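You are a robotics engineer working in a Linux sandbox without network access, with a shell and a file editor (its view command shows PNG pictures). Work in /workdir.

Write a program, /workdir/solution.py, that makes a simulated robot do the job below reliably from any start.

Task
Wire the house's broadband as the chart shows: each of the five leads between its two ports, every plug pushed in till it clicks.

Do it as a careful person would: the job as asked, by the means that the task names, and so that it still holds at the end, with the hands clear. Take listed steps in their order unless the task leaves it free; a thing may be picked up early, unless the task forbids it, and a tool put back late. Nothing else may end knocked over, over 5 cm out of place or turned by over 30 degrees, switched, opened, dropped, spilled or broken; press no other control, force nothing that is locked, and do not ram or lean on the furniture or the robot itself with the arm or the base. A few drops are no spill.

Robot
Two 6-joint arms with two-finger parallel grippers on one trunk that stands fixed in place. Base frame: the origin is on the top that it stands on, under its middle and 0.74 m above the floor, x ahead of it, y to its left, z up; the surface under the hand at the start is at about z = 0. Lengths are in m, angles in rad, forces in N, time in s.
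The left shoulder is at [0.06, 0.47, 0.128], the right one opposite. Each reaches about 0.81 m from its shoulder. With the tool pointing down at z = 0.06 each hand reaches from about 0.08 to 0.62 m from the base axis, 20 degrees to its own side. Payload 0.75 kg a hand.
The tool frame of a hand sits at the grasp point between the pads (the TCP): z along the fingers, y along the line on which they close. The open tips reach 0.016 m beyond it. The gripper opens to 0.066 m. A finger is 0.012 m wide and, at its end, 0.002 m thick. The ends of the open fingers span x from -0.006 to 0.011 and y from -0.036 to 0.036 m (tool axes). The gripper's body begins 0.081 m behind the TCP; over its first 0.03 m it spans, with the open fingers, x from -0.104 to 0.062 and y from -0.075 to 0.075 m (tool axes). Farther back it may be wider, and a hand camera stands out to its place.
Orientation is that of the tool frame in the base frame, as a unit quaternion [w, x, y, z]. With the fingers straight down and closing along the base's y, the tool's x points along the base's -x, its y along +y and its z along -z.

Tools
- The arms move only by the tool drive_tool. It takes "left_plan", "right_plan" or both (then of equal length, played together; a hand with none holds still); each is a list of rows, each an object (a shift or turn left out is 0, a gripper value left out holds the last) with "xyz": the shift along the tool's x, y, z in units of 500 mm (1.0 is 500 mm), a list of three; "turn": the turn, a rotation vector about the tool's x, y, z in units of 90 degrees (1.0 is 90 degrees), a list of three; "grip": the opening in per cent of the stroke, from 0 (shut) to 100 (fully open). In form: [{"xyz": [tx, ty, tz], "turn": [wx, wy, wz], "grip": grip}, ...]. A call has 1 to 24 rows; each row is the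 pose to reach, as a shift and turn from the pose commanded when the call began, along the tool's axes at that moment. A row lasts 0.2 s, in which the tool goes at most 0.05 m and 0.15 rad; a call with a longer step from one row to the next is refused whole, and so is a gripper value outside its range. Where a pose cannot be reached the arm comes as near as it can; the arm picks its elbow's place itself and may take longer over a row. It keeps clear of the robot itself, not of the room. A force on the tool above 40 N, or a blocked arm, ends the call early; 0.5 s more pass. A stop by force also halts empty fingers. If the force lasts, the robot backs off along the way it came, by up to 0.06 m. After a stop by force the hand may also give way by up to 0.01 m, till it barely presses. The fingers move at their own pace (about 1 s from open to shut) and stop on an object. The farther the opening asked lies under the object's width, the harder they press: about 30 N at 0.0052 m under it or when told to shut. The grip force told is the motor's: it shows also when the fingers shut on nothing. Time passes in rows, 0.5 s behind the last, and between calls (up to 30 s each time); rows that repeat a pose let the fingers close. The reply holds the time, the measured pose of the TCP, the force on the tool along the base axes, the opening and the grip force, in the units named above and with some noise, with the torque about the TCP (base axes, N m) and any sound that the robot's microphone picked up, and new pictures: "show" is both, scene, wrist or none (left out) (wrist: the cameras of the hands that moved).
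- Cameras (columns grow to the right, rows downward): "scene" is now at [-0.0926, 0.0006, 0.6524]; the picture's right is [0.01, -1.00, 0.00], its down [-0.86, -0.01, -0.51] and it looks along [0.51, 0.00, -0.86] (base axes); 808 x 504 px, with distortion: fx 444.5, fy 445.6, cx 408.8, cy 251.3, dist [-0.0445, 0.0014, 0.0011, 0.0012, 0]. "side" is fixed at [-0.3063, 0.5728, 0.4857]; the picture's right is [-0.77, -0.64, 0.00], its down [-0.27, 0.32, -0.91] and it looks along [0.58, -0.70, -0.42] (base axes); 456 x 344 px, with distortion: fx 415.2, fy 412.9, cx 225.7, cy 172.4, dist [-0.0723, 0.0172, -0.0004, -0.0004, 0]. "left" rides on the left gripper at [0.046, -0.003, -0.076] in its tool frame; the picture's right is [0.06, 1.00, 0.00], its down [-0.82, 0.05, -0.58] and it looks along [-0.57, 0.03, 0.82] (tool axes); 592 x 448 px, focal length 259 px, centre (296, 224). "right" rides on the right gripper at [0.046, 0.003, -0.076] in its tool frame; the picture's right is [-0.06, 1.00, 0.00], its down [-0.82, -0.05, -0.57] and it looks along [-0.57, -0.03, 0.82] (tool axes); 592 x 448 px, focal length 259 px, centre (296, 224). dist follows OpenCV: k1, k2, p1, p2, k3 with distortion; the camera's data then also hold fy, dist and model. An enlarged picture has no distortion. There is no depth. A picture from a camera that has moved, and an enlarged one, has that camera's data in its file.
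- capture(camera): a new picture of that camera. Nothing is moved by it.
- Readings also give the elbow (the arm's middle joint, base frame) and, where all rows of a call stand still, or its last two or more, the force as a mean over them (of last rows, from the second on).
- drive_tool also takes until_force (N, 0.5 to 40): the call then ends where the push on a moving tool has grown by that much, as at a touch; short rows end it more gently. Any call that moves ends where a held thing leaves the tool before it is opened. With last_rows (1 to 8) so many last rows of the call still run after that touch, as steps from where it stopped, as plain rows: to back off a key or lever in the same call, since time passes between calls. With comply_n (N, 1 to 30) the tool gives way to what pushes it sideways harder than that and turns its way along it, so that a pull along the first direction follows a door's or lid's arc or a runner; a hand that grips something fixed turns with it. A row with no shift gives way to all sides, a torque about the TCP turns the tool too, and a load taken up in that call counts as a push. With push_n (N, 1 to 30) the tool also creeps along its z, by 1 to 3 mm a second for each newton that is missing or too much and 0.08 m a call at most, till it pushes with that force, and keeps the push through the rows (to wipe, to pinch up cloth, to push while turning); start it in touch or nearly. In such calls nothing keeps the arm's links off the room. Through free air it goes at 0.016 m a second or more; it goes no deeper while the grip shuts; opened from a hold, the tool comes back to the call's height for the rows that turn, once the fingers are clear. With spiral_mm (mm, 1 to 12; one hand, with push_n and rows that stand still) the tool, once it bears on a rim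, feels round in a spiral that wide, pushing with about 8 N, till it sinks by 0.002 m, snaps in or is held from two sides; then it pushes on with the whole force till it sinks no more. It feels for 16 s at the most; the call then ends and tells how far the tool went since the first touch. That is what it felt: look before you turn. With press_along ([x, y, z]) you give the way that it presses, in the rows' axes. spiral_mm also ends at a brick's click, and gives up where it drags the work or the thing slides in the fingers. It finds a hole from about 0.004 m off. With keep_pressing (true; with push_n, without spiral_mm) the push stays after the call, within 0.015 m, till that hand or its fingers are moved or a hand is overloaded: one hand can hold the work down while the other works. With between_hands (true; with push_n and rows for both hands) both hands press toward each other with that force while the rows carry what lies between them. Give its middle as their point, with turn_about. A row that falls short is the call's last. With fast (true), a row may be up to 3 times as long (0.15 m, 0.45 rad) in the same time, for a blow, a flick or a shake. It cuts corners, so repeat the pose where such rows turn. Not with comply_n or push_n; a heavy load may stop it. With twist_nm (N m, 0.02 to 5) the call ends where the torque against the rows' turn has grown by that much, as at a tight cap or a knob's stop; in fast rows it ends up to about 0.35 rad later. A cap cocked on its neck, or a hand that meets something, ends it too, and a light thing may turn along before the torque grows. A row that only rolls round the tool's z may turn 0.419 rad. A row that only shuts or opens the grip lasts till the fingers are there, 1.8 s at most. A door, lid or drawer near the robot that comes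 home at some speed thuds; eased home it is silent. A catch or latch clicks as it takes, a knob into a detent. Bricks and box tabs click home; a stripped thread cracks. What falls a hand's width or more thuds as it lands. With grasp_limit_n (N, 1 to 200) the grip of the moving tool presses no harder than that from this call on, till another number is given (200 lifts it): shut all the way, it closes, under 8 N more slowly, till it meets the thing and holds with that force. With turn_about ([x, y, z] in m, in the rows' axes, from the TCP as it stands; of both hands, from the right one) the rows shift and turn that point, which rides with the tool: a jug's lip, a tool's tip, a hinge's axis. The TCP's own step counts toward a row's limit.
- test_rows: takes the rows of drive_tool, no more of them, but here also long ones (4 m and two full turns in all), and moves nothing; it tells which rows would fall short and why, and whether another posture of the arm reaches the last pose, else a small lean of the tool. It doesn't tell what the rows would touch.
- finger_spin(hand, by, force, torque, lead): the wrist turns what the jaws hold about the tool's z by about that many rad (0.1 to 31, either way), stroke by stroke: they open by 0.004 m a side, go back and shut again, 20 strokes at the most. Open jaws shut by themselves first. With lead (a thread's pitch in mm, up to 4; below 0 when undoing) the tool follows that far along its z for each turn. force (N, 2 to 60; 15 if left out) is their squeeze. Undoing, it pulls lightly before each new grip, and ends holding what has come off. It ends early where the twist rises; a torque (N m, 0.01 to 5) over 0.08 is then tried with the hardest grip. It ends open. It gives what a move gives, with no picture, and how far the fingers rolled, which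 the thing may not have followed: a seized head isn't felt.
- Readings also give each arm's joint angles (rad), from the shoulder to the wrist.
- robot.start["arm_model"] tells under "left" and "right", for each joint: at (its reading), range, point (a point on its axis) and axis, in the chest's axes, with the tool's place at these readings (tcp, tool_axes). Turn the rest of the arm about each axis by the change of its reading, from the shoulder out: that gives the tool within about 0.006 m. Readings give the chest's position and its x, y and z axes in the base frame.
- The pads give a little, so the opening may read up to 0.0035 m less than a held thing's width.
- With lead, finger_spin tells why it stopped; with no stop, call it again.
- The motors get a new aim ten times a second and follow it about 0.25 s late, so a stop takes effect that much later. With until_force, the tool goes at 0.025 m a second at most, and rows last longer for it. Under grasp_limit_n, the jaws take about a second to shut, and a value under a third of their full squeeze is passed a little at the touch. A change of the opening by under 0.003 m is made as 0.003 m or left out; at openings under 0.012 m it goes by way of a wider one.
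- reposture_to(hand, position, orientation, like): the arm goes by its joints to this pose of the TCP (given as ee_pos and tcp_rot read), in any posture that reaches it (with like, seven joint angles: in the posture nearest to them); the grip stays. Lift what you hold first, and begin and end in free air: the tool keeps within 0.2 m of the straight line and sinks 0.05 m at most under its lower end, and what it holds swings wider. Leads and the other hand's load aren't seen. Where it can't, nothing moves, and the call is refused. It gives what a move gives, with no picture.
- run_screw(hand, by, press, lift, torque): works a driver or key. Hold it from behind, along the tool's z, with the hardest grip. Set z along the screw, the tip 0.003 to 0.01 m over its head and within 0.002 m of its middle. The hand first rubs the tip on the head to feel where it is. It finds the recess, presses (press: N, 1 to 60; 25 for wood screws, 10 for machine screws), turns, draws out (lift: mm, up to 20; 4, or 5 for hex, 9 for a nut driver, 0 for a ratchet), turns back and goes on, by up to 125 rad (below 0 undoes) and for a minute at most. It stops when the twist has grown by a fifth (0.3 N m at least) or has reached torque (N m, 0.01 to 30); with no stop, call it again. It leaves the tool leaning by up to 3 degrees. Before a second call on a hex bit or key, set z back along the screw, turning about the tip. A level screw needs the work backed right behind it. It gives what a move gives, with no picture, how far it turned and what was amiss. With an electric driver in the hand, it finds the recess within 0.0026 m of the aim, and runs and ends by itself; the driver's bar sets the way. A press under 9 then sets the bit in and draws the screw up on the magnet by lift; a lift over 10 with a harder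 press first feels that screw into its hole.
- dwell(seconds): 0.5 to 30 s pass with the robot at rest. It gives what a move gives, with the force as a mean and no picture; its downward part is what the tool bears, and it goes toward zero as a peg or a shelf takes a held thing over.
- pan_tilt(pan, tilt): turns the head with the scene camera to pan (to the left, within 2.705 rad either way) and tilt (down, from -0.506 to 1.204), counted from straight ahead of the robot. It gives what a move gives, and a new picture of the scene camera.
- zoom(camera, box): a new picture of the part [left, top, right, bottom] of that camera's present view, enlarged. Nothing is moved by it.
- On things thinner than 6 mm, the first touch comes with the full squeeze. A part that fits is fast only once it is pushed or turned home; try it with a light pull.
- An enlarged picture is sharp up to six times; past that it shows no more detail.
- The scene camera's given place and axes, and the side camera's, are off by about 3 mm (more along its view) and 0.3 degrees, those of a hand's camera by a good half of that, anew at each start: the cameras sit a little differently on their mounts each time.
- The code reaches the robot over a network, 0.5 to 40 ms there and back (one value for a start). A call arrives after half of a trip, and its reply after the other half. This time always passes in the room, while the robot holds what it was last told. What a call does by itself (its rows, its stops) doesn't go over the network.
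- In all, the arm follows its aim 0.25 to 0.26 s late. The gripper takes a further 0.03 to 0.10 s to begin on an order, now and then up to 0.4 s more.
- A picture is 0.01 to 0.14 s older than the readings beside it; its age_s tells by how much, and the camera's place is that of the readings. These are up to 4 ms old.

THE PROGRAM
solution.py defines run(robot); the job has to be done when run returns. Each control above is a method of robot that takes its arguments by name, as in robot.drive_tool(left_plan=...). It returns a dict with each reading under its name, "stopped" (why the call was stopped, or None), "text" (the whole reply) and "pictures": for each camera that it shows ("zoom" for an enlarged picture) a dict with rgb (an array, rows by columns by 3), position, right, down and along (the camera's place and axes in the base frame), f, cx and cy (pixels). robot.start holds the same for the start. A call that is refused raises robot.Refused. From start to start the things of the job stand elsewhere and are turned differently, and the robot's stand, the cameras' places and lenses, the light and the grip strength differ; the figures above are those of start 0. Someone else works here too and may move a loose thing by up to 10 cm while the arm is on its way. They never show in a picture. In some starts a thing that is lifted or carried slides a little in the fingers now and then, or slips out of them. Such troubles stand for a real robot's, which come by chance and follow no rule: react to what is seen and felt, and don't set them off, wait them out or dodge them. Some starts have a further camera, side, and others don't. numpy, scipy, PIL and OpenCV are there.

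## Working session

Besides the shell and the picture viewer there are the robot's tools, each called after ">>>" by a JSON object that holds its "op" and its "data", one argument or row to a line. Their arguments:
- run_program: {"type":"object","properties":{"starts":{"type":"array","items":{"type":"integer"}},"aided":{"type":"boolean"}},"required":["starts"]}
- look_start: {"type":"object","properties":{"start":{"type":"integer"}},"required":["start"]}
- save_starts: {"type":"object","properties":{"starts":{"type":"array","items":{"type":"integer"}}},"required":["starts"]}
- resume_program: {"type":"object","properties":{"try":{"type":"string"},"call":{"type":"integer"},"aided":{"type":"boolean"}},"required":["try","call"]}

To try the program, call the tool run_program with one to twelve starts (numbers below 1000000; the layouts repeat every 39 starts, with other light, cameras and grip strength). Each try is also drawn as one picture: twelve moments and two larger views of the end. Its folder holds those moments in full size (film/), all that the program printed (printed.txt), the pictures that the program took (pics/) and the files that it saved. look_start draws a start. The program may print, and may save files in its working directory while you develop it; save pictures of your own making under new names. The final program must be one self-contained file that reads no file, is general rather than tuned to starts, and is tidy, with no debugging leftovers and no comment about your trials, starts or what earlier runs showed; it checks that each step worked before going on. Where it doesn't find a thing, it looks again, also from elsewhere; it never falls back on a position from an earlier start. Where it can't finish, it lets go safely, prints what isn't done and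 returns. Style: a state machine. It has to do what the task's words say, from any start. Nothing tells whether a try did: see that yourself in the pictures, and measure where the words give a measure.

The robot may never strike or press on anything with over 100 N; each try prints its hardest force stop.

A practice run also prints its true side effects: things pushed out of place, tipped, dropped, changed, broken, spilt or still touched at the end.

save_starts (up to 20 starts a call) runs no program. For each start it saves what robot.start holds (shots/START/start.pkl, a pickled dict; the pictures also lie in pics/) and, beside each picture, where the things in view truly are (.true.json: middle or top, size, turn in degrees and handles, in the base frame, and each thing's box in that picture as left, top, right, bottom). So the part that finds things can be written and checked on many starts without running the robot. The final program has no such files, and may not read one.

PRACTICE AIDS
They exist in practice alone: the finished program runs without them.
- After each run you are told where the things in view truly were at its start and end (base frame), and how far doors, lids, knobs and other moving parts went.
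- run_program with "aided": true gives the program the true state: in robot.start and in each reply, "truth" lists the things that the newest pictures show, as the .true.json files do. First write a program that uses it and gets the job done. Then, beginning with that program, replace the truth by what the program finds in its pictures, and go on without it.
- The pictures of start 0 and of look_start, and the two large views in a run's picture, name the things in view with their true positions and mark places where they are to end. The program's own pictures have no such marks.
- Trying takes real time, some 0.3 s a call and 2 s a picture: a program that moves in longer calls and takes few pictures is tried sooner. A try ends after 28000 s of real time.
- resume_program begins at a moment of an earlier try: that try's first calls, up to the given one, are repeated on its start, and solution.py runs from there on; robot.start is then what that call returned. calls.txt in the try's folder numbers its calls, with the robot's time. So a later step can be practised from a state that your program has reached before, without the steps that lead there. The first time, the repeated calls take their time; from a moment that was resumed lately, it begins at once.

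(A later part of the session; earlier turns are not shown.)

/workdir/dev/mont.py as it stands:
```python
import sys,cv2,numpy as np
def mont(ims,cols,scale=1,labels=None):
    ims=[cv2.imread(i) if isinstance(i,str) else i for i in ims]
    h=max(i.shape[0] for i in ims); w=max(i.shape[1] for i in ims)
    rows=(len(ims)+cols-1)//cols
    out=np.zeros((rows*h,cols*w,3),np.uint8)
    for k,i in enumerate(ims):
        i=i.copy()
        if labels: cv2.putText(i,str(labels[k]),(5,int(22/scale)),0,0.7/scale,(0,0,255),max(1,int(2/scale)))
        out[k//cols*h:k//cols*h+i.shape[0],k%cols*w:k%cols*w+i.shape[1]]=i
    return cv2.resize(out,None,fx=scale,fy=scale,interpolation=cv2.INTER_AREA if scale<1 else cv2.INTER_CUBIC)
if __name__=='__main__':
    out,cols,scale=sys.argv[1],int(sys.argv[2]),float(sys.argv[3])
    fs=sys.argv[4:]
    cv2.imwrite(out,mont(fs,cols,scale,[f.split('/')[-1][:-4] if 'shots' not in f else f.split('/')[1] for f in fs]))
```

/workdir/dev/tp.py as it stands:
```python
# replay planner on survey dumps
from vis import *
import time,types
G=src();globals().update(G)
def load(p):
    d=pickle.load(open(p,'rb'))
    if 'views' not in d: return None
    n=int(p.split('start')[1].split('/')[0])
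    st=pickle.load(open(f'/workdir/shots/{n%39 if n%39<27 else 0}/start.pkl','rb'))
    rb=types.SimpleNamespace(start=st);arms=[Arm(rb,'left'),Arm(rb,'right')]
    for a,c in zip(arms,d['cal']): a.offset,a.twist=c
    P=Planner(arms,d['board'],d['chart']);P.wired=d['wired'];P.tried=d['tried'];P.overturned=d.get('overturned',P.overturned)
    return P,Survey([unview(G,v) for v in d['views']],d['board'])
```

```bash
cd /workdir && cat src/g_job.py
```

```text
# -------------------------------------------------------------------- the job

HEAD_POSES = [(0, 1.05), (0.3, 1.05), (-0.3, 1.05), (0, 0.85), (0, 1.2)]  # pan and tilt, tried in this order
ENTERED = 4.5 * MM  # a tip that has got so deep is past the port's rim
WIGGLE = 0.12 * MM  # for each newton of push
MOST_ROUNDS = 60


def righted(T, share):
    """A plug's pose without its roll and with this share of its pitch, turned about the place where it is grasped."""
    pitch = -np.arcsin(T[2, 0])
    pitch *= share * (abs(pitch) > 6 * DEG)
    return flat_pose(*move(T, GRASPED), yaw_of(T)) @ pose(turn=(0, pitch, 0)) @ pose(-GRASPED)


class Job:
    """The state machine. Each state does its part, checks it and gives the next state."""

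    def __init__(self, robot):
        self.robot, self.head = robot, Head(robot)
        self.arms = [Arm(robot, "left"), Arm(robot, "right")]
        self.board = self.plan = self.step = self.arm = self.upright = self.held = self.beyond = None
        self.rounds = self.attempts = self.troubles = 0

    def run(self):
        state = self.clear_view
        while state:
            trace("state", state.__name__)
            try:
                state = state()
            except (Trouble, self.robot.Refused) as trouble:
                print(f"{state.__name__}: {trouble}")
                trace("trouble", state.__name__, str(trouble).split(";")[0])
                state = self.after_trouble(state)
        if self.plan is None:
            print("Not done: no lead is wired.")
            return
        for colour, ports in self.plan.chart.items():
            for port in set(ports) - self.plan.wired:
                print(f"Not done: the {colour} lead is not in {port}.")

    def after_trouble(self, state):
        """The state that follows one that failed."""
        self.troubles += 1
        if self.step is None or self.troubles > 7:
            return None
        return {self.recover: self.let_go, self.lay_down: self.put_back, self.put_back: self.let_go,
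                self.let_go: self.withdraw, self.withdraw: self.withdraw}.get(state, self.recover)

    # Getting to know the place

    def clear_view(self):
        for arm in self.arms:
            arm.park()
        return self.find_board

    def find_board(self):
        for pan, tilt in HEAD_POSES:
            self.head.turn(pan, tilt)
            self.board = find_board(self.head.zoom(grid([0.33, 0.53], [-0.42, 0.38], [PORT_HEIGHT])))
            if self.board is not None:
                trace("board", self.board[:3, 3], yaw_of(self.board))
                return self.read_chart
        raise Trouble("the ports were not found")

    def read_chart(self):
        corners = move(self.board, grid([CHART_BEHIND], [-0.36, 0.24], [-0.03, 0.32]))
        for pan, tilt in HEAD_POSES:
            self.head.turn(pan, tilt - 0.15)
            chart = read_chart(self.head.zoom(corners), self.board)
            if chart:
                self.plan = Planner(self.arms, self.board, chart)
                return self.calibrate
        raise Trouble("the chart could not be read")

    def calibrate(self):
        """Each hand looks at its fingers and at the ports, to learn how it lies beside its readings."""
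        spread = np.r_[[8 * MM] * 3, 2 * DEG, 2 * DEG, 3 * DEG]
        for arm in self.arms:
            middle = PORTS["LAN 2"] + 0.01 if arm.sign > 0 else (PORTS["ROOM 2"] + PORTS["ROOM 3"]) / 2
            fingers = arm.find_fingers()
            for back, aside in ((0.12, 0), (0.15, 0.02), (0.10, 0.01)):
                place = self.board @ pose((-back, middle + arm.sign * aside, 0.045), tool_turn(25 * DEG))
                arm.go(place)
                fingers = fingers or arm.find_fingers()
                view, hidden = arm.look(move(self.board, [0, middle, 0]), 1.8)
                fit = sight_ports(view, hidden, arm.camera, self.board, PORTS, spread)
                if fingers and fit.share() > 0.8 and fit.agree.sum() > 200:
                    break
            else:
                arm.park()
                raise Trouble(f"the {arm.side} hand did not see the ports")
            arm.correct(view, self.board @ inv(fit.T))
            arm.proven = arm.offset, arm.twist
            trace("calibrated", arm.side, np.r_[arm.offset, rotvec(arm.twist)], view=view, fits=[fit])
            arm.park()
        return self.survey

    def survey(self):
        """Looks at the table and the ports, and chooses the next errand."""
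        plan, self.step = self.plan, None
        self.rounds, self.troubles = self.rounds + 1, 0
        for pan, tilt in HEAD_POSES:
            self.head.turn(pan, tilt)
            table = plan.table = None  # its maps are large
            table = Survey([self.head.zoom(grid(self.board[0, 3] - [0.42, 0], ys, [0, PORT_HEIGHT]))
                            for ys in ([-0.52, 0.03], [-0.03, 0.52])], self.board)
            for colour, ports in plan.chart.items():
                for port in plan.wired & set(ports):
                    if table.shows_plug(colour, port_pose(self.board, port)) < 0.1:
                        print(f"survey: the {colour} plug has come out of {port}")
                        plan.wired.remove(port)
            if len(plan.wired) == len(PORTS):
                trace("survey", survey=table)
                return None
            if self.rounds > MOST_ROUNDS:
                raise Trouble("too many tries")
            self.step = plan.next_step(table)
            if self.step:
                self.arm = self.step.arm
                trace("step", self.step.end.colour, self.step.end.port, self.arm.side, self.step.errand + "hook" * bool(self.step.end.hook), self.step.behind)
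                return self.hover
        raise Trouble("no loose end of a lead was found within reach")

    # Taking a lead

    def see_spot(self, reach, heights):
        """Looks for what the step takes, within reach of where it is expected, and corrects its pose.
        It may lie higher by these heights, along the line on which the head camera saw it.
        Tells whether a plug's contacts face the hand."""
        arm, step, colour = self.arm, self.step, self.step.end.colour
        seen_ahead = step.behind * (step.behind <= SLEEVE_END)
        expected = ahead(step.spot, seen_ahead)
        view, hidden = arm.look(move(expected, GRASPED), 3.2)
        arm.white = np.median(view.rgb[hidden < 0.5], 0)
        tones = Tones(view, arm.white, (inv(view.T) @ expected)[2, 3], hidden)
        ray, found = (self.head.view.T - expected)[:3, 3], []
        for height in heights:
            T = inv(view.T) @ pose(ray * height / ray[2]) @ expected
            if step.behind > SLEEVE_END:
                (score, T), contacts = find_cord(tones, T, colour, reach), True
                trace("cord", score, difference(expected, view.T @ T), view=view)
            else:
                score, fit, contacts = find_lying(tones, T, colour, reach)
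                trace("plug", score, contacts, fit.share(), difference(expected, view.T @ fit.T), view=view, fits=[fit])
                score, T = ((score + fit.share()) / 2 + 0.2 * contacts) * (fit.share() > 0.5), fit.T
            found.append((score, contacts, view.T @ T))
            if contacts and score > (0.72 if step.behind > SLEEVE_END else 0.95):
                break
        score, contacts, spot = max(found, key=lambda entry: entry[0])
        if score < (0.45 if step.behind > SLEEVE_END else 0.6):
            raise Trouble(f"the {colour} lead is not where it was seen")
        if spot[2, 3] < -3 * MM:
            ray = (view.T - spot)[:3, 3]
            spot = pose(ray * (CORD_RADIUS - spot[2, 3]) / ray[2]) @ spot
        spots = [righted(ahead(spot, -seen_ahead), share) for share in (1, 0.6, 0.3, 0)]
        fit_for_hand = [T for T in spots if self.plan.hand_is_clear(T @ step.grasp)
                        and arm.ease(T @ step.grasp, behind_tool(T @ step.grasp, HOVER)) > 0.1]
        if not fit_for_hand and norm((spots[-1] - step.spot)[:3, 3]) > 0.012:
            raise Trouble(f"the hand cannot get at the {colour} lead")
        step.spot = (fit_for_hand + spots[-1:])[0]
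        return contacts

    def hover(self):
        """Looks at the lead from above. A plug that is the wrong way up is laid anew, for its cord to turn it back."""
        step = self.step
        far = behind_tool(step.spot @ step.grasp, HOVER)
        self.arm.go(above(far, 0.04), far, opening=0.044)
        self.upright = self.see_spot(0.02, [0, 0.015, 0.03, 0.045])
        if not self.upright and step.errand == "wire":
            step.errand = "lay"
            self.plan.overturned[step.end.colour] += 1
            trace("overturned")
        return self.descend

    def descend(self):
        """The fingers go down shut, so that no cord above gets between them, and open just over what they take."""
        arm, step = self.arm, self.step
        arm.go(behind_tool(step.spot @ step.grasp, HOVER), opening=0.002)
        arm.settle(behind_tool(step.spot @ step.grasp, 0.021), 4 * MM, pace=0.012)
        arm.grip(0.026)
        self.see_spot(0.008, [0])
        if step.behind:
            step.spot = above(step.spot, max(3 * MM - step.spot[2, 3], -5 * MM))
        return self.straddle

    def straddle(self):
        """The open fingers go down on both sides of the lead."""
        arm, step = self.arm, self.step
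        opening, halts = (0.015, [(15, 1.6), (4, 5), (0, 9)]) if step.behind else (0.021, [(15, 1.6), (0, 2.2)])
        for distance, tolerance in np.array(halts) * MM:
            target = behind_tool(step.spot @ step.grasp, distance)
            error = arm.settle(target, tolerance, pace=0.004, opening=opening) @ step.spot[:3, :3]
            trace("down", np.r_[error, 0, 0, 0], arm.force)
            if (np.abs(error) > (9 * MM if step.behind else [4 * MM, 3 * MM, 4.5 * MM + distance / 3])).any():
                raise Trouble("the fingers did not get down beside the lead")
            if step.behind and distance < 0.01 and arm.force[2] > FIRM_TOUCH:
                arm.go(arm.tool)
                break
        return self.grasp

    def grasp(self):
        arm, step = self.arm, self.step
        arm.grip(0)
        trace("width", arm.width)
        least, most = ((0.0015, 0.007 if step.behind == SLEEVE_END else 0.0042) if step.behind else
                       (0.009, 0.0145 if self.upright else 0.018))
        if step.behind and arm.width < least and step.spot[2, 3] > -3 * MM:  # the cord lies lower than it seemed
            step.spot = above(step.spot, -np.clip(step.spot[2, 3], 4 * MM, 8 * MM))
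            arm.grip(0.015)
            return self.straddle
        if not least < arm.width < most:
            raise Trouble("the fingers did not close on the lead alone")
        if step.behind and arm.colour_held(step.end.colour) != step.end.colour:
            raise Trouble("the fingers have closed on another lead")
        error = difference(step.spot, arm.tool @ inv(step.grasp))
        self.held = inv(step.grasp) @ pose((-error[0], 0, -error[2]))
        return self.draw_out if step.errand == "draw" else self.lift

    def draw_out(self):
        """Draws the cord along the table, so that its plug slips out from under the other leads."""
        there = self.plan.draw_for(self.step, self.held)[1]
        self.arm.go(above(self.arm.tool, 0.008), above(there, 0.01), pace=0.01)
        return self.let_go

    def see_held(self, view):
        """Finds anew how the plug sits in the fingers."""
        arm = self.arm
        if arm.width < 0.009:
            raise Trouble("the plug has slipped out of the fingers")
        T = inv(arm.camera) @ self.held
        fit, contacts = find_held(Tones(view, arm.white, T[2, 3]), T)
        trace("held", contacts, fit.share(), difference(inv(self.step.grasp), arm.camera @ fit.T), view=view, fits=[fit])
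        if not contacts or fit.share() < 0.7:
            raise Trouble("the plug does not show in the fingers as it should")
        self.held = arm.camera @ fit.T
        ends = move(inv(self.held), FINGER_TIP)[:, 0]
        lean = np.arcsin(self.held[2, 0])
        if ends.max() > -MM or ends.min() < -0.026 or not 12 * DEG < lean < 54 * DEG:
            raise Trouble("the plug has slid too far in the fingers")

    def lift(self):
        arm, step = self.arm, self.step
        for back in (0.03 * (step.behind > SLEEVE_END), 0):
            drawn = pose(-back * step.spot[:3, 0]) @ behind_tool(arm.tool, 0.016)
            clear = behind_tool(drawn, CLEAR_BY - 0.016)
            way = drawn, clear, above(clear, max(CARRY_HEIGHT - (clear @ self.held)[2, 3], 0))
            if arm.ease(*way):
                break
        arm.go(*way, pace=0.015)
        if step.errand != "wire":
            return self.lay_down
        self.see_held(arm.look(move(arm.tool @ self.held, CONTACTS), 3.5)[0])
        return self.carry

    def lower_to(self, tool):
        """Lays the held lead on the table. A plug that hangs from its cord is drawn backward as it comes down."""
        arm, step = self.arm, self.step
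        if arm.width < 0.0012:
            raise Trouble("the lead has slipped out of the fingers")
        here = above(arm.tool, tool[2, 3] - arm.tool[2, 3])
        there = (self.plan.run_ups(step, tool, self.held) + [tool])[0]
        trace("lay", tool[:3, 3], there[:3, 3], self.plan.carry_height(step, here, there))
        touching = above(tool, -move(tool, FINGER_TIP)[:, 2].min())
        turn = yaw_of(there @ self.held) - yaw_of(here @ self.held)  # the wrist turns by way of straight ahead
        halfway = pose((here + there)[:3, 3] / 2, rot((0, 0, turn / 2)) @ here[:3, :3])
        way = [above(T, self.plan.carry_height(step, T, there) - LYING_HEIGHT) for T in (here, halfway, there)]
        arm.go(*way, above(touching, 0.014), pace=0.018)
        for gap in (0.01, 0.007) if step.behind else (0.008, 0.004):
            if arm.force[2] < FIRM_TOUCH / 2:
                arm.go(above(touching, gap), pace=0.004)
        return self.let_go

    def lay_down(self):
        return self.lower_to(self.plan.place_for(self.step, self.held)[1])

    def put_back(self):
        return self.lower_to(self.step.spot @ inv(self.held))

    # Plugging it in

    def tip_error(self):
        """Where the held plug's tip lies in the frame of its port."""
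        return difference(port_pose(self.board, self.step.end.port), self.arm.tool @ self.held @ TIP)

    def carry(self):
        arm, port = self.arm, port_pose(self.board, self.step.end.port)
        via = above(ahead(port, -0.035), CARRY_HEIGHT - PORT_HEIGHT) @ inv(self.held @ TIP)
        clear = min(-0.035 - move(inv(port), (arm.tool @ self.held @ TIP)[:3, 3])[0], 0)
        way = [pose(port[:3, 0] * clear) @ arm.tool, via]
        self.attempts = 0
        for lower in (0, 2 * MM, 5 * MM):  # from lower down, more of the port shows past the plug
            arm.go(*way, above(ahead(port, -0.026), -lower) @ inv(self.held @ TIP), pace=0.022)
            if self.sight(4 * MM):
                return self.line_up
            way = []
        raise Trouble(f"{self.step.end.port} is not in sight")

    def sight(self, spread):
        """Sees the held plug and its port in one picture, and corrects the poses of both; where the plug hides
        the port, the last sight holds. Tells whether the port showed well."""
        arm, port = self.arm, self.step.end.port
        view, hidden = arm.look(move(arm.tool @ self.held, CONTACTS + [0, 0, 0.004]), 3.5)
        self.see_held(view)
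        hidden = np.maximum(hidden, plug_mask(view, inv(arm.camera) @ self.held))
        fit = sight_ports(view, hidden, arm.camera, self.board, [port], np.r_[[spread] * 3, [spread / 0.25] * 3])
        points = fit.agree.sum() * (fit.share() > 0.8)
        if points >= 16:
            arm.correct(view, self.board @ inv(fit.T))
        trace("sight", fit.agree.sum(), fit.share(), self.tip_error(), view=view, fits=[fit])
        return points >= 24

    def line_up(self):
        """Brings the tip up to the port. What it is off by at each halt is allowed for at the next."""
        arm, port = self.arm, port_pose(self.board, self.step.end.port)
        self.attempts += 1
        self.beyond = np.zeros(6)
        for gap in (0.009, 0.003):
            arm.go(stepped(ahead(port, -gap), self.beyond) @ inv(self.held @ TIP), pace=gap / 3 + MM)
            error = self.tip_error() * [0, 1, 1, 1, 1, 1]
            trace("at" if gap > 0.005 else "try", self.tip_error())
            self.beyond -= 0.6 * error.clip(-1.5 * MM, 1.5 * MM)
            if gap > 0.005:
                self.sight(1.2 * MM)
        return self.enter if np.abs(error[:3]).max() < 2 * MM and np.abs(error[3:]).max() < 2 * DEG else self.back_off

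    def press(self, advance, force, wiggle=0.0):
        """Aims the tip this much deeper into the port and presses; a wiggle frees it from the port's walls."""
        port, tip = port_pose(self.board, self.step.end.port), self.held @ TIP
        middle = stepped(ahead(port, max(self.tip_error()[0] + advance, 1.5 * MM)), self.beyond)
        around = [middle @ pose((0, -self.arm.sign * wiggle * np.sin(angle), 0.6 * wiggle * np.cos(angle)))
                  for angle in np.arange(0, 360, 45) * DEG if wiggle]
        self.arm.press([T @ inv(tip) for T in around + [middle]], tip[:3, 3], force * port[:3, 0])

    def enter(self):
        """Slides the tip into the port, with a light push once it is there."""
        self.arm.clicked = False
        for force, wiggle in ((0, 0), (2, 0), (4.5, 0), (7, 0), (6, 1.5 * MM), (8, 2.5 * MM)):
            self.press(2.5 * MM, force, wiggle)
            trace("in", force, self.tip_error(), self.arm.force)
            if self.tip_error()[0] > ENTERED:
                return self.push_home
        return self.back_off

    def push_home(self):
        """Pushes harder and harder till the plug clicks, unless the fingers slide off it or up to the board."""
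        arm = self.arm
        self.press(3 * MM, 8)
        with suppress(Stopped):
            for advance, force in itertools.product((MM, 2.5 * MM), (12, 15, 18, 21, 24, 27)):
                gap = -move(inv(self.board) @ arm.tool, FINGER_TIP)[:, 0].max()
                if arm.clicked or self.tip_error()[0] < ENTERED or arm.width < 0.009 or gap < 1.5 * MM:
                    break
                self.press(advance, force, force * WIGGLE)
                trace("push", force, self.tip_error(), arm.force, arm.aim_lost, arm.clicked, gap)
        arm.relax()
        trace("relaxed", self.tip_error(), arm.force, arm.clicked)
        return self.seated if arm.clicked else self.back_off

    def back_off(self):
        """Draws the plug out for another try. One that bears the pull has latched after all."""
        arm, inward = self.arm, self.board[:3, 0]
        for force in (1, 2, 3, 4, 5, 7, 9):
            if self.tip_error()[0] > ENTERED:
                self.press(-2 * MM, -force, 1.5 * MM)
                trace("pull", force, self.tip_error(), arm.force)
        if self.tip_error()[0] > ENTERED:
            arm.relax()
            print(f"back_off: the plug is fast in {self.step.end.port}, but no click was heard")
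            return self.seated
        arm.go(pose(inward * (-0.022 - self.tip_error()[0])) @ arm.tool, pace=0.004)
        trace("back", self.tip_error())
        if self.attempts == 4:
            raise Trouble(f"the plug did not go into {self.step.end.port}")
        self.sight(1.5 * MM)
        return self.line_up

    def seated(self):
        self.plan.wired.add(self.step.end.port)
        self.plan.overturned[self.step.end.colour] = 0
        self.arm.proven = self.arm.offset, self.arm.twist
        return self.let_go

    # Getting clear

    def let_go(self):
        self.arm.grip(0.021)
        self.held = None
        return self.withdraw

    def withdraw(self):
        """The hand rises toward the board, so that a cord which has caught on a finger goes slack and drops off."""
        arm = self.arm
        outward = (arm.tool[:3, 3] - arm.chain.points[1]) * [1, 1, 0]
        up = pose(unit(outward) * max(0.23 - norm(outward), 0)) @ above(arm.tool, max(0.09 - arm.tool[2, 3], 0))
        room = max(-0.06 - move(inv(self.board), up[:3, 3])[0], 0)
        tops = [above(pose(part * room * self.board[:3, 0]) @ up, max(height - up[2, 3], 0))
                for height in (0.19, 0.14) for part in (0.6, 0.3, 0)]
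        arm.go(up, next((top for top in tops if arm.ease(top)), up), pace=0.015)
        arm.park()
        return self.survey

    def recover(self):
        """After a step that failed: a lifted lead is to be laid down; else the fingers go back the way they came."""
        arm = self.arm
        arm.offset, arm.twist = arm.proven
        arm.relax()
        if self.held is None or arm.width < 0.0012 or self.step.errand == "draw":
            arm.grip(0.021)
            arm.go(behind_tool(arm.tool, np.clip(0.07 - arm.tool[2, 3], 0, CLEAR_BY)), pace=0.01)
            return self.let_go
        back = min(-0.06 - move(inv(self.board), (arm.tool @ self.held)[:3, 3])[0], 0)
        arm.go(pose(self.board[:3, 0] * back) @ arm.tool, pace=0.01)
        return self.lay_down


def run(robot):
    Job(robot).run()
```

```bash
cd /workdir && cat src/f_plan.py
```

```text
# ---------------------------------------------------- choosing what to do next

LEANS = np.array([30, 25, 35, 20, 40, 45]) * DEG  # of a hand that brings a plug to its port
STEEP_LEANS = np.array([10, 0]) * DEG
SLEEVE_END = 0.03  # how far behind a plug its cord can first be taken
HANGING = 0.11     # taken so far behind its plug, a leg hangs free and untwists
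BEND = 48          # at this point of its course, a lead has the middle of the bend that it keeps by itself
CLEAR_BY = 0.052   # how far the hand comes and goes along its fingers, so as to pass the plugs in the ports
HOVER = 0.072      # from how far back along its fingers it first looks at what it is to take
NEAREST = 0.03     # how far before the robot's middle a lead has to lie to be taken
CARRY_HEIGHT = 0.088


def grasp_pose(lean):
    """The tool in a plug's frame, with the finger ends just above the table and behind the boot's front."""
    corners = FINGER_TIP @ tool_turn(lean).T
    return pose((-6.7 * MM - corners[:, 0].max(), 0, -4.8 * MM - corners[:, 2].min()), tool_turn(lean))


def ahead(T, distance):
    return T @ pose((distance, 0, 0))


@dataclass
class Hook:
    """Where a lead's end runs over a leg of another lead and then under it, like a link of a chain,
    or lies across its own other leg."""
    colour: str        # of that leg
    leg: np.ndarray    # a frame along that leg
    side: int          # the side of the leg on which the end would lie free
    pivot: np.ndarray  # about which place the end is to swing


@dataclass
class End:
    """A loose end of a lead."""
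    colour: str
    port: str
    plug: np.ndarray    # its pose, if it shows
    course: np.ndarray  # the cord, from the plug on
    cost: float
    under: dict = None  # for each other lead: the points of the course at which that one lies on top
    hook: Hook = None

    def spot_at(self, k):
        """A frame like a plug's at this point of the course."""
        return flat_pose(*self.course[k], CORD_RADIUS, heading(self.course[k - 1] - self.course[k + 3]))

    def covered(self):
        """The points of the course at which any other lead lies on top."""
        return np.array(sorted(itertools.chain(*self.under.values())), int)


@dataclass
class Step:
    """One errand: an arm takes a lead's end, to wire it, lay it elsewhere or draw it out from under others,
    or takes its bend, to shift the whole lead or turn it over."""
    errand: str
    end: End
    spot: np.ndarray  # what the fingers take: the plug's frame, or a like one on its cord
    behind: float     # how far behind the plug that is
    cost: float = 0
    legs: float = 0   # for a whole lead: the heading, in the spot's frame, in which its legs are to be laid
    arm: Arm = None
    grasp: np.ndarray = None


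class Planner:
    """Weighs the errands that the table offers."""

    def __init__(self, arms, board, chart):
        self.arms, self.board, self.chart = arms, board, chart
        self.table, self.ends, self.wired = None, [], set()
        self.leads, self.wired_legs = {}, {}       # for each lead: the map of all of it, and of what hangs by a port
        self.tried = []                            # the port and the spot of each errand so far
        self.overturned = dict.fromkeys(chart, 0)  # how often a lead's plugs were found the wrong way up

    def next_step(self, table):
        self.table = table
        for colour, lead in table.maps.items():
            self.leads[colour] = table.hanging(lead) if self.begun(colour) else lead
            self.wired_legs[colour] = table.hanging(table.map_of(course[:20] for course in self.wired_courses(colour)))
        self.ends = [end for colour in self.chart for end in self.loose_ends(colour)]
        self.find_crossings()
        turns = self.order_costs()
        hooked = {colour for end in self.ends if end.hook for colour in (end.colour, end.hook.colour)}
        steps = [step for end in self.ends for step in self.steps_for(
            end, 8 if end.hook else end.cost + turns.get(end.colour, 0) + 20 * (end.colour in hooked))]
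        steps.sort(key=lambda step: step.cost)
        trace("survey", survey=table, steps=steps)
        best = None
        for step in steps:
            if best and step.cost >= best.cost:
                break
            for way in self.ways_to_grasp(step):
                if way.errand != "wire":
                    way.cost += (self.draw_for if way.errand == "draw" else self.place_for)(way, inv(way.grasp))[0]
                trace("way", way=way)
                if way.cost < (best.cost if best else np.inf):
                    best = way
        if best:
            self.tried.append((best.end.port, best.spot[:2, 3].copy()))
            self.overturned[best.end.colour] *= best.behind < HANGING
        return best

    def on_board(self, points):
        return move(inv(self.board), points)

    def lying(self, x, y, yaw):
        """The pose of a plug on the table, from its place and heading in the board's frame."""
        return self.board @ flat_pose(x, y, LYING_HEIGHT - PORT_HEIGHT, yaw)

    def begun(self, colour):
        return bool(self.wired & set(self.chart[colour]))

    def other_port(self, end):
        return next(name for name in self.chart[end.colour] if name != end.port)

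    # How the leads lie

    def wired_courses(self, colour):
        """The course of a lead from each port that it is wired to."""
        return [self.table.follow(colour, port_pose(self.board, port)[:3, 3], yaw_of(self.board) + np.pi)
                for port in self.wired & set(self.chart[colour])]

    def loose_plugs(self, colour):
        return [plug for plug in self.table.plugs[colour] if plug.score > (0.7 if colour == "grey" else 0.6)
                and self.table.at(self.table.open, move(plug.T, BOOT.mean(0))) > 0.5][:2]

    def lies_overturned(self, colour):
        """Whether a whole lead lies the wrong way up."""
        signs = [plug.overturned for plug in self.loose_plugs(colour)] + [True] * (self.overturned[colour] > 1)
        return not self.begun(colour) and len(signs) > 1 and all(signs)

    def lying_on(self, colour):
        """The other leads that lie on this one, each with a point of its course at which it does."""
        return [(other, k) for end in self.ends if end.colour == colour
                for other, points in end.under.items() if other != colour for k in points]

    def caught_at(self, end):
        """The points at which a lead lies under a wired one so near its bend that, once begun, it stays there."""
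        return [k for other, points in end.under.items() for k in points
                if self.begun(other) and not self.begun(end.colour) and abs(k - BEND) < BEND / 2]

    def loose_ends(self, colour):
        ports = self.chart[colour]
        free = [port for port in ports if port not in self.wired]
        plugs = [plug.T for plug in self.loose_plugs(colour)][:len(free)]
        ends = [(plug, self.table.follow(colour, plug[:3, 3], yaw_of(plug) + np.pi)) for plug in plugs]
        if len(free) == 1:
            ends.append((None, self.wired_courses(colour)[0][::-1]))
        elif free and len(plugs) < 2:
            course = ends[0][1] if ends else self.table.whole_course(colour)
            ends += [(None, course[::-1]), (None, course)][:2 - len(plugs)]
        for k, (plug, course) in enumerate(ends):
            if len(free) == 1:
                yield End(colour, free[0], plug, course, 4 * (plug is None))
            elif len(course) > 8:
                # A lead is best begun with the plug that draws its loop open, which leaves the other one in the clear.
                end = flat_pose(*course[0], 0, heading(course[0] - course[8]))
                rest = ends[1 - k][1][:1] if len(plugs) == 2 else course
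                bend = np.diff(np.unwrap(heading(np.diff(course, axis=0).T))).sum()
                crossed = abs(bend) > np.pi or self.table.own_crossing(course)
                outward = np.sign(bend if crossed else (course[0] - rest.mean(0)) @ end[:2, 1])
                port = ports[int(outward < 0)]
                opening = outward * (PORTS[port] - self.on_board(end[:3, 3])[1])
                short = (PORTS[ports[0]] - PORTS[ports[1]] - 0.07) / 2 - opening
                cost = 4 * (plug is None) + np.clip(short, 0, 0.03) / 0.02 + np.clip(-opening, 0, 0.12) / 0.02
                # On its tether, the other plug has to come within reach of an arm that gets to its port.
                farthest = self.lying(-0.1, PORTS[port] - outward * 0.255, -outward * 0.85)
                cost += 4 * (not self.handy(self.takers(ports[int(outward > 0)]), [farthest]))
                yield End(colour, port, plug, course, cost)

    def find_crossings(self):
        """Notes where each end lies under other leads, and which ends are hooked through one another."""
        cords = {colour: np.vstack([np.ones((1, 2))] + [end.course for end in self.ends if end.colour == colour]
                                   + self.wired_courses(colour)) for colour in self.chart}
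        for end in self.ends:
            end.under = {other: [k for k in self.table.hidden_by(other, end.colour, end.course)
                                 if norm(cords[other] - end.course[k]).min() < 9 * MM] for other in cords}
        loose = [end for end in self.ends if not self.begun(end.colour)]
        for end, other in itertools.permutations(loose, 2):
            under, crossed = (min(ks, default=0) for ks in (end.under[other.colour], other.under[end.colour]))
            over = norm(end.course[:under + 1] - other.course[crossed])
            straight = all(norm(course[k] - course[0]) > 0.8 * k * CORD_STEP
                           for course, k in ((end.course, under), (other.course, crossed)))
            if straight and over.min() < 9 * MM and over.argmin() < under - 2:
                leg = flat_pose(*other.course[0], LYING_HEIGHT, heading(other.course[0] - other.course[crossed]))
                side = -np.sign((end.course[0] - other.course[0]) @ leg[:2, 1])
                end.hook = Hook(other.colour, leg, side, end.course[under])
        for end in loose:
            course, (over, under) = end.course, self.table.own_crossing(end.course) or (0, 0)
            if under < over:
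                end.under[end.colour] = [under]
            elif over < under:
                leg = flat_pose(*course[-1], LYING_HEIGHT, heading(course[-1] - course[under - 4]))
                side = -np.sign((course[0] - course[under]) @ leg[:2, 1])
                end.hook = Hook(end.colour, leg, side, course[(over + under) // 2])

    # The order of the leads

    def hindrance(self, first, later):
        """How much a lead, hanging from its two ports, will be in the way of one that is wired after it."""
        left, right = (PORTS[name] for name in self.chart[first])
        half, along = (left - right) / 2, np.linspace(-1, 1, 101)
        loop = np.c_[-0.034 - (0.215 - 0.42 * half) * (1 - np.abs(along) ** (0.24 / half)), right + half * (1 + along)]
        left, right = (PORTS[name] for name in self.chart[later])
        cost = any(right < PORTS[name] < left for name in self.chart[first]) * (0.093 / (left - right)) ** 2
        cost += 3 * any(end.under[later] for end in self.ends if end.colour == first)
        for end in self.ends:
            if end.colour == later and end.plug is not None:
                x, y, _ = self.on_board(move(end.plug, GRASPED))
                inside = x > np.interp(y, loop[:, 1], loop[:, 0])
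                cost += np.exp(-(norm(loop - (x, y)).min() / 0.035) ** 2) + 0.3 * inside
        return cost

    def order_costs(self):
        """For each lead that is not begun: the cost of beginning it next. Begun ones are to be finished first."""
        waiting = [colour for colour in self.chart if not self.begun(colour)]
        pairs = {pair: self.hindrance(*pair) for pair in itertools.permutations(waiting, 2)}
        totals = {order: sum(pairs[pair] for pair in itertools.combinations(order, 2))
                  for order in itertools.permutations(waiting)}
        return {colour: 22 + 5 * (min(totals[order] for order in totals if order[0] == colour) - min(totals.values()))
                for colour in waiting}

    # Where to take a lead

    def shifts_for(self, end, cost):
        """The steps that lift a lead by its bend and lay it anew, if it lies overturned or caught."""
        course, overturned, steps = end.course, self.lies_overturned(end.colour), []
        if overturned or self.caught_at(end):
            for k in range(BEND - (13 if overturned else 4), min(BEND + 3, len(course) - 4), 3):
                spot = end.spot_at(k)
                step = Step("shift", end, spot, k * CORD_STEP, (6 if overturned else cost) + abs(k + 2 - BEND) / 2)
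                step.legs = heading((course.mean(0) - course[k]) @ spot[:2, :2]) * (-1 if overturned else 1)
                for other in dict(self.lying_on(end.colour)):  # it would be lifted too, if loose or round the hand
                    around = self.crossings(self.leads[other], spot, pose(-0.2 * self.board[:3, 0]) @ spot)
                    step.cost += 12 * around if self.begun(other) else 25
                steps.append(step)
        return steps

    def steps_for(self, end, cost):
        course, covered, overturned, steps = end.course, end.covered(), self.overturned[end.colour] > 1, []
        if end.plug is not None:
            steps += [Step("wire", end, end.plug, 0, 30 * bool(end.hook)), Step("lay", end, end.plug, 0, 1.5),
                      Step("lay", end, ahead(end.plug, -SLEEVE_END), SLEEVE_END, 1.7)]
        for k in range(9, min(46, len(course) - 4), 2):
            spot = end.spot_at(k)
            steps.append(Step("draw", end, spot, k * CORD_STEP, 3 + k / 20) if (covered < k).any() else
                         Step("lay", end, spot, k * CORD_STEP, 1.5 + (k / (14 if self.begun(end.colour) else 10)) ** 2))
        for step in steps:
            caught = [k for k in self.caught_at(end) if step.errand == "lay" or k > BEND - 4]
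            step.cost += cost + 12 * (overturned and step.behind < HANGING)
            if step.errand != "draw" and (caught or end.under[end.colour] or self.lies_overturned(end.colour)):
                step.cost += 10
        others = self.other_leads(end.colour)
        high = others * (1 - self.table.low)
        weights = self.table.at(self.table.low, course[covered]) if len(covered) else 0
        # A loose lead that lies on top would be dragged along, and is better taken away first.
        dragged = min((min(points) for colour, points in end.under.items() if points and not self.begun(colour)),
                      default=np.inf)
        steps = [step for step in steps + self.shifts_for(end, cost) if step.spot[0, 3] > NEAREST]
        for step in steps:
            step.cost += 25 * (dragged * CORD_STEP < step.behind + 0.05)
            # A cord that lies across just behind the fingers would be lifted too.
            beyond = covered * CORD_STEP - step.behind
            lifted = (weights * (beyond >= 0) * (2 - beyond / 0.04).clip(0, 1)).max(initial=0)
            step.cost += 8 * lifted * (step.errand != "draw")
            step.cost += 10 * self.crowding(others, step.spot)
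            step.cost += 6 * min(self.crossings(high, step.spot, ahead(step.spot, -0.045)), 1)  # the hand leans back
            step.cost += sum(0.5 + 4 * (norm(at - step.spot[:2, 3]) < 12 * MM)
                             for name, at in self.tried if name == end.port)
        return steps

    def other_leads(self, colour):
        """A map of the other leads and of this one's wired leg."""
        return np.max([self.wired_legs[other] if other == colour else lead for other, lead in self.leads.items()], 0)

    def crowding(self, others, spot, margin=0):
        """About how many cords lie where the fingers would come down on this spot."""
        points = grid(np.arange(-20 - margin, 2 + margin), np.arange(-14 - margin, 15 + margin), [0]) * MM
        return float(self.table.at(others, move(spot, points)).mean() / 0.2)

    def crossings(self, others, start, end):
        """About how many cords lie across the straight way between two poses."""
        points = np.linspace(start[:3, 3], end[:3, 3], int(norm((end - start)[:2, 3]) / MM) + 1)
        return float(self.table.at(others, points).sum() / 7)

    def hand_is_clear(self, tool):
        """Whether the hand, on its way down to this pose, keeps off the table, the board and the plugs in it."""
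        x, y, z = self.on_board(np.vstack([move(behind_tool(tool, back), HAND) for back in (0, 0.015, 0.03)])).T
        hit = (y > BOARD_ENDS[0]) & (y < BOARD_ENDS[1]) & np.where(z < -0.033, x > -0.023, (x > -0.004) & (z < 0.036))
        for port in self.wired:
            hit |= (x > -0.038) & (np.abs(z) < 0.01) & (np.abs(y - PORTS[port]) < 0.01)
        return not hit.any() and move(tool, BODY)[:, 2].min() > 0.01

    def port_ease(self, arm, port, grasp):
        seat = port_pose(self.board, port)
        return arm.ease(seat @ grasp, ahead(seat, -0.05) @ grasp)

    def takers(self, port):
        """The arms and grasps with which a plug is easily brought to this port."""
        return [(arm, grasp) for arm in self.arms for grasp in map(grasp_pose, LEANS[[0, 3, 4]])
                if self.port_ease(arm, port, grasp) > 0.3]

    @staticmethod
    def handy(takers, rests):
        """Whether one of the takers reaches a plug in all of these poses, with a little to spare."""
        return any(arm.ease(*(pose((0.012, -0.016 * arm.sign, 0)) @ rest @ grasp for rest in rests),
                            *(behind_tool(rest @ grasp, HOVER + 0.01) for rest in rests)) > 0.35
                   for arm, grasp in takers)

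    def ways_to_grasp(self, step):
        """The step as each arm would do it, with the lean that suits it best. The less handy arm costs more."""
        choices, ways, port = [], [], step.end.port
        leans = {"wire": LEANS, "shift": STEEP_LEANS}.get(step.errand, np.r_[LEANS, STEEP_LEANS])
        for arm, (rank, lean) in itertools.product(self.arms, enumerate(leans)):
            grasp = grasp_pose(lean)
            tool = step.spot @ grasp
            ease = self.hand_is_clear(tool) and arm.ease(tool, behind_tool(tool, CLEAR_BY))
            if step.errand == "wire" and ease:
                ease = min(ease, self.port_ease(arm, port, grasp))
            far = behind_tool(tool, HOVER)
            if ease > 0.3 and arm.ease(far, above(far, 0.04)):
                lever = abs(port_pose(self.board, port)[1, 3] - arm.chain.points[0][1])
                choices.append((1 - ease + 0.05 * rank + lever, arm, grasp))
        for _, arm, grasp in sorted(choices, key=lambda choice: choice[0]):
            if all(way.arm is not arm for way in ways):
                ways.append(replace(step, cost=step.cost + 3 * len(ways), arm=arm, grasp=grasp))
        return ways

    # Where to bring a lead

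    def slack(self, step, point):
        """How much cord is to spare between a lead's wired end and the fingers at this point."""
        other = self.other_port(step.end)
        used = norm(port_pose(self.board, other)[:3, 3] - point) if other in self.wired else 0
        return LEAD_LENGTH - step.behind - used

    def carry_height(self, step, *tools):
        """The height at which the step's plug hangs free, as far as the arm and the cord allow it over these poses."""
        for height in np.arange(step.behind + 0.04, CARRY_HEIGHT, -0.01):
            raised = [above(tool, height) for tool in tools]
            if step.arm.ease(*raised) and all(self.slack(step, tool[:3, 3]) > 0.07 for tool in raised):
                return height
        return CARRY_HEIGHT

    @staticmethod
    def run_ups(step, tool, held):
        """The poses within reach, the farthest first, from over which the hand can come down to this one.
        Without such a run-up, a long piece of cord would buckle and keep the kink."""
        leg = step.behind * rot((0, 0, step.legs)) @ (tool @ held)[:3, 0]
        parts, height = ((1.2, 0.85), step.behind + 0.02) if step.errand == "shift" else ((0.6, 0.35), CARRY_HEIGHT)
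        return [T for T in (pose(part * leg) @ tool for part in parts) if step.arm.ease(above(T, height))]

    def draw_for(self, step, held):
        """Where to draw a cord along the table for its plug to come out from under other leads.
        Gives the cost and the tool's pose there."""
        covered, others = step.end.covered(), self.other_leads(step.end.colour)
        last = covered[covered * CORD_STEP < step.behind].max()
        pivot, best = step.end.course[last], (np.inf, step.spot @ inv(held))
        for turn, length in grid(np.arange(-60, 61, 30) * DEG, np.arange(0.04, 0.21, 0.04)):
            there = ahead(step.spot @ pose(turn=(0, 0, turn)), -length)
            drawn = norm(there[:2, 3] - pivot) - (step.behind - last * CORD_STEP)
            cost = abs(last * CORD_STEP + 0.05 - drawn) / 0.04 + abs(turn)
            cost += 8 * self.crossings(others, step.spot, ahead(there, -0.025))  # the fingers would drag these along
            tool = there @ inv(held)
            if (drawn > 0.02 and cost < best[0] and self.slack(step, there[:3, 3]) > 0.05
                    and step.arm.ease(tool, above(tool, 0.09)) > 0.2):
                best = cost, tool
        return best

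    def places_to_unhook(self, step, others):
        """Places across the leg of the other lead, from where the plug's cord passes under that lead only."""
        leg, side, pivot = step.end.hook.leg, step.end.hook.side, step.end.hook.pivot
        for x, y in grid(np.arange(-0.16, 0.13, 0.01), side * np.array([0.028, 0.036, 0.044])):
            at = move(leg, (x, y, 0))
            place = flat_pose(*at, heading(unit(at[:2] - pivot) + leg[:2, 0]))
            if self.on_board(at)[0] < -0.07 and (at[:2] - pivot) @ leg[:2, 0] > 0.03:
                drawn = norm(at[:2] - pivot) - norm(step.end.course[0] - pivot)
                yield abs(drawn) / 0.03 + 5 * self.crowding(others, place, 8), [place]

    def places_to_shift(self, step, others):
        """Places with room for a whole lead."""
        room = grid(np.arange(-0.26, 0.05, 0.015), np.arange(-0.06, 0.07, 0.015), [0])
        taken_up = blur(60 * others + 40 * ~(self.table.open & (self.table.before > 0.035)), 8)
        for x, y, yaw in grid(np.arange(0.1, 0.42, 0.03), np.arange(-0.42, 0.43, 0.03), np.arange(-75, 76, 15) * DEG):
            place = flat_pose(x, y, LYING_HEIGHT, yaw)
            if ahead(place, -step.behind)[0, 3] > NEAREST:
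                cost = self.table.at(taken_up, move(place, room)).mean()
                yield cost + 3 * yaw ** 2 + norm(step.end.course[0] - (x, y)) / 0.2, [place]

    def places_by_port(self, step, others):
        """Clear places before the board: for each its cost, and how the plug may come to lie there."""
        end, other = step.end, self.other_port(step.end)
        outward, tied = np.sign(PORTS[end.port] - PORTS[other]), other in self.wired
        now = self.on_board(ahead(step.spot, step.behind)[:3, 3])[:2]
        middle = self.on_board([*end.course[:43][-1], 0])[:2]
        near = BEND + 6 if tied else 36
        pivots = [self.on_board([*end.course[k], 0])[:2] for k in end.covered()[:1] if k < near]
        over = [self.leads[colour] for colour, points in end.under.items() if min(points, default=near) < near]
        bend = end.course[:BEND + 1][-1]
        leg = flat_pose(*bend, 0, heading(step.spot[:2, 3] - bend))
        for x, y in grid(-np.arange(0.085, 0.31, 0.015), PORTS[end.port] + np.arange(-0.27, 0.28, 0.015)):
            span = outward * (y - PORTS[other])
            # Once it is let go, the springy cord turns the plug outward by about this angle.
            sprung = min(max(tied * (2.4 * span - 5.2 * x - 0.37), outward * heading((x, y) - middle) - 0.14), 1.2)
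            place = self.lying(x, y, 0.7 * outward * sprung)
            taken = ahead(place, -step.behind)
            if taken[0, 3] < NEAREST or from_robot(taken[:3, 3]) < 0.6 * step.behind:
                continue
            if tied and (span < 0.06 or np.hypot(x, span) > 0.35 or self.slack(step, taken[:3, 3]) < 0.08):
                continue
            cost = 5 * self.crowding(others, ahead(place, 0.005), 12)
            cost += norm(now - (x, y)) / 0.2 + abs(y - PORTS[end.port]) / 0.4
            cost += 0.4 * self.crossings(others, step.spot, taken)
            cost += 0.8 * self.crossings(others, place, ahead(taken, -0.08))
            cost += sum(norm(at - place[:2, 3]) < 0.03 for name, at in self.tried if name == end.port)
            cost += max(np.hypot(x, span) - 0.29, 0) / 0.01 if tied else max(outward * (now[1] - y), 0) / 0.04
            cost += 4 * sum(self.crossings(lead, step.spot, taken) for lead in over)  # it would wind round these
            cost += sum(max(0.08 - ((x, y) - pivot) @ unit(now - pivot), 0) / 0.01 for pivot in pivots)
            along, aside, _ = move(inv(leg), taken[:3, 3])  # brought back past its bend, the leg would fold
            cost += max(0.07 - 0.3 * step.behind - np.hypot(max(along, 0), aside / 2), 0) / 0.005
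            yield cost, [place, place @ pose(turn=(0, 0, outward * (0.3 * sprung + 0.15)))]

    def place_for(self, step, held):
        """A place for the step's plug, if possible one from where an arm can take it to its port.
        Gives its cost and the tool's pose there; where there is none, the pose where it was taken."""
        places, makeshift = ((self.places_to_shift, 2) if step.errand == "shift" else
                             (self.places_to_unhook, 0) if step.end.hook else (self.places_by_port, 12))
        height = step.behind + 0.03 if step.errand == "shift" else CARRY_HEIGHT
        takers, best = self.takers(step.end.port), (np.inf, step.spot @ inv(held))
        for cost, rests in sorted(places(step, self.other_leads(step.end.colour)), key=lambda entry: entry[0]):
            if cost >= best[0]:
                break
            tool = ahead(rests[0], -step.behind) @ pose(turn=(0, 0, -step.legs)) @ inv(held)
            if (self.hand_is_clear(tool) and step.arm.ease(tool, above(tool, height)) > 0.3
                    and self.run_ups(step, tool, held)):
                best = min(best, (cost + makeshift * (not self.handy(takers, rests)), tool), key=lambda entry: entry[0])
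        return best
```

```bash
cd /workdir && ls runs/083_start1034/pics | wc -l && ls runs/083_start1034/pics | head -20 && grep -n "pan_tilt" runs/083_start1034/calls.txt | cut -c1-120 | head -40; sed -n 1,12p runs/083_start1034/calls.txt | cut -c1-160; cat dev/top.py; cat dev/rp.py
```

```text
314
000_left.json
000_left.png
000_right.json
000_right.png
000_scene.json
000_scene.png
000_side.json
000_side.png
006_scene.json
006_scene.png
007_zoom.json
007_zoom.png
008_scene.json
008_scene.png
009_zoom.json
009_zoom.png
010_zoom.json
010_zoom.png
013_zoom.json
013_zoom.png
5:5 9.4 s pan_tilt
7:7 10.8 s pan_tilt
19:19 29.3 s pan_tilt
526:526 901.8 s pan_tilt
538:538 927.4 s pan_tilt
1 0.8 s reposture_to
2 3.7 s drive_tool
3 4.4 s reposture_to
4 8.3 s drive_tool
5 9.4 s pan_tilt
6 9.4 s zoom
7 10.8 s pan_tilt
8 10.8 s zoom
9 11.1 s zoom
10 11.8 s reposture_to
11 15.4 s drive_tool
12 15.4 s zoom
# top-down montage from the head zooms of any run: top.py RUN_startS idx,idx [x0 x1 y0 y1]
import sys,glob,json,cv2,numpy as np
from mont import mont
run=sys.argv[1];P=[]
for f in sorted(glob.glob(f'/workdir/runs/{run}/pics/*_zoom.json'),key=lambda f:int(f.split('/')[-1].split('_')[0])):
    d=json.load(open(f));n=int(f.split('/')[-1].split('_')[0])
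    if d['position'][2]>0.55: P.append((n,f,d))
S=[(a,b) for a,b in zip(P,P[1:]) if b[0]==a[0]+1]
x0,x1,y0,y1=map(float,sys.argv[3:7]) if len(sys.argv)>3 else (0,.52,-.45,.45)
def top(pair,res=1e-3):
    X,Y=np.meshgrid(np.arange(x1,x0,-res),np.arange(y1,y0,-res),indexing='ij');p=np.stack([X,Y,X*0+.006],-1)
    out=np.zeros(X.shape+(3,),np.uint8);best=np.zeros(X.shape)
    for n,f,d in pair:
        im=cv2.imread(f[:-4]+'png');q=(p-d['position'])@np.array([d['right'],d['down'],d['along']]).T
        u=(d['f']*q[...,0]/q[...,2]+d['cx']).astype('f4');v=(d['f']*q[...,1]/q[...,2]+d['cy']).astype('f4')
        m=np.minimum(np.minimum(u,im.shape[1]-u),np.minimum(v,im.shape[0]-v));w=cv2.remap(im,u,v,cv2.INTER_CUBIC)
        out[m>best]=w[m>best];best=np.maximum(best,m)
    return out
sel=[k for k in eval('['+sys.argv[2]+']') if -len(S)<=k<len(S)]
cols=1 if len(sel)==1 else 2 if len(sel)<=4 else 3 if len(sel)<=9 else 4
res=(y1-y0)/(1560/max(cols,1.5))
cv2.imwrite('/workdir/dev/v/m.png',mont([top(S[k],res) for k in sel],cols,1,[f'{k} #{S[k][0][0]}' for k in sel]));print(len(S),'surveys')
# replay the planner on the head pictures of any run: rp.py RUN_startS idx,...
from tp import *
CH={'grey':['LINE','WAN'],'blue':['LAN 3','ROOM 1'],'green':['LAN 1','ROOM 2'],'yellow':['LAN 4','ROOM 3'],'red':['LAN 2','ROOM 4']}
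def heads(run):
    P=[]
    for f in sorted(glob.glob(f'/workdir/runs/{run}/pics/*_zoom.json'),key=lambda f:int(f.split('/')[-1].split('_')[0])):
        if json.load(open(f))['position'][2]>0.55: P.append((int(f.split('/')[-1].split('_')[0]),f[:-5]))
    return P,[(a[1],b[1]) for a,b in zip(P,P[1:]) if b[0]==a[0]+1]
BC={}
def state(run,k):
    P,S=heads(run);n=int(run.split('start')[1])
    if run not in BC: BC[run]=find_board(View(loadpic(P[0][1])))
    board=BC[run];st=pickle.load(open(f'/workdir/shots/{n%39 if n%39<27 else 0}/start.pkl','rb'))
    rb=types.SimpleNamespace(start=st);pl=Planner([Arm(rb,'left'),Arm(rb,'right')],board,CH)
    T=Survey([View(loadpic(f)) for f in S[k]],board)
    pl.wired={p for c in CH for p in CH[c] if T.shows_plug(c,port_pose(board,p))>0.5}
    loose=sum(p.score>.7 and T.at(T.open,move(p.T,BOOT.mean(0)))>.5 for p in T.plugs['grey'])
    if loose>=2: pl.wired-={'LINE','WAN'}
    elif loose==1 and 'WAN' in pl.wired: pl.wired-={'LINE'}
    return pl,T
def show(pl,T):
    box={}
    G['trace']=lambda tag,*a,steps=(),**k:box.setdefault('steps',[]).append(k['way']) if tag=='way' else None
    s=pl.next_step(T);print('wired',len(pl.wired))
    for e in pl.ends:
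        if any(e.under.values()): print('  end',e.colour,e.port,'plug' if e.plug is not None else '-',len(e.course),'cost %.1f'%e.cost,{c:[int(min(v)),int(max(v))] for c,v in e.under.items() if v},'hook'*bool(e.hook))
    print('  ',' | '.join('%s>%s %s%d %.1f'%(t.end.colour[:4],t.end.port,t.errand,t.behind*1000,t.cost) for t in sorted([t for t in box['steps'] if t.arm],key=lambda t:t.cost)[:8]))
    if s:
        print('  =>',s.end.colour,s.end.port,s.errand,s.behind,s.arm.side,'from',s.spot[:2,3],round(yaw_of(s.spot)/DEG),end=' ')
        if s.errand!='wire':
            c,t=(pl.place_for if s.errand!='draw' else pl.draw_for)(s,inv(s.grasp));t=t@inv(s.grasp);print('to',t[:2,3],round(yaw_of(t)/DEG),'cost %.1f'%c,end='')
        print()
    return s
if __name__=='__main__':
    np.set_printoptions(precision=3)
    for k in eval('['+sys.argv[2]+']'): print(k,end=' ');show(*state(sys.argv[1],k))
```

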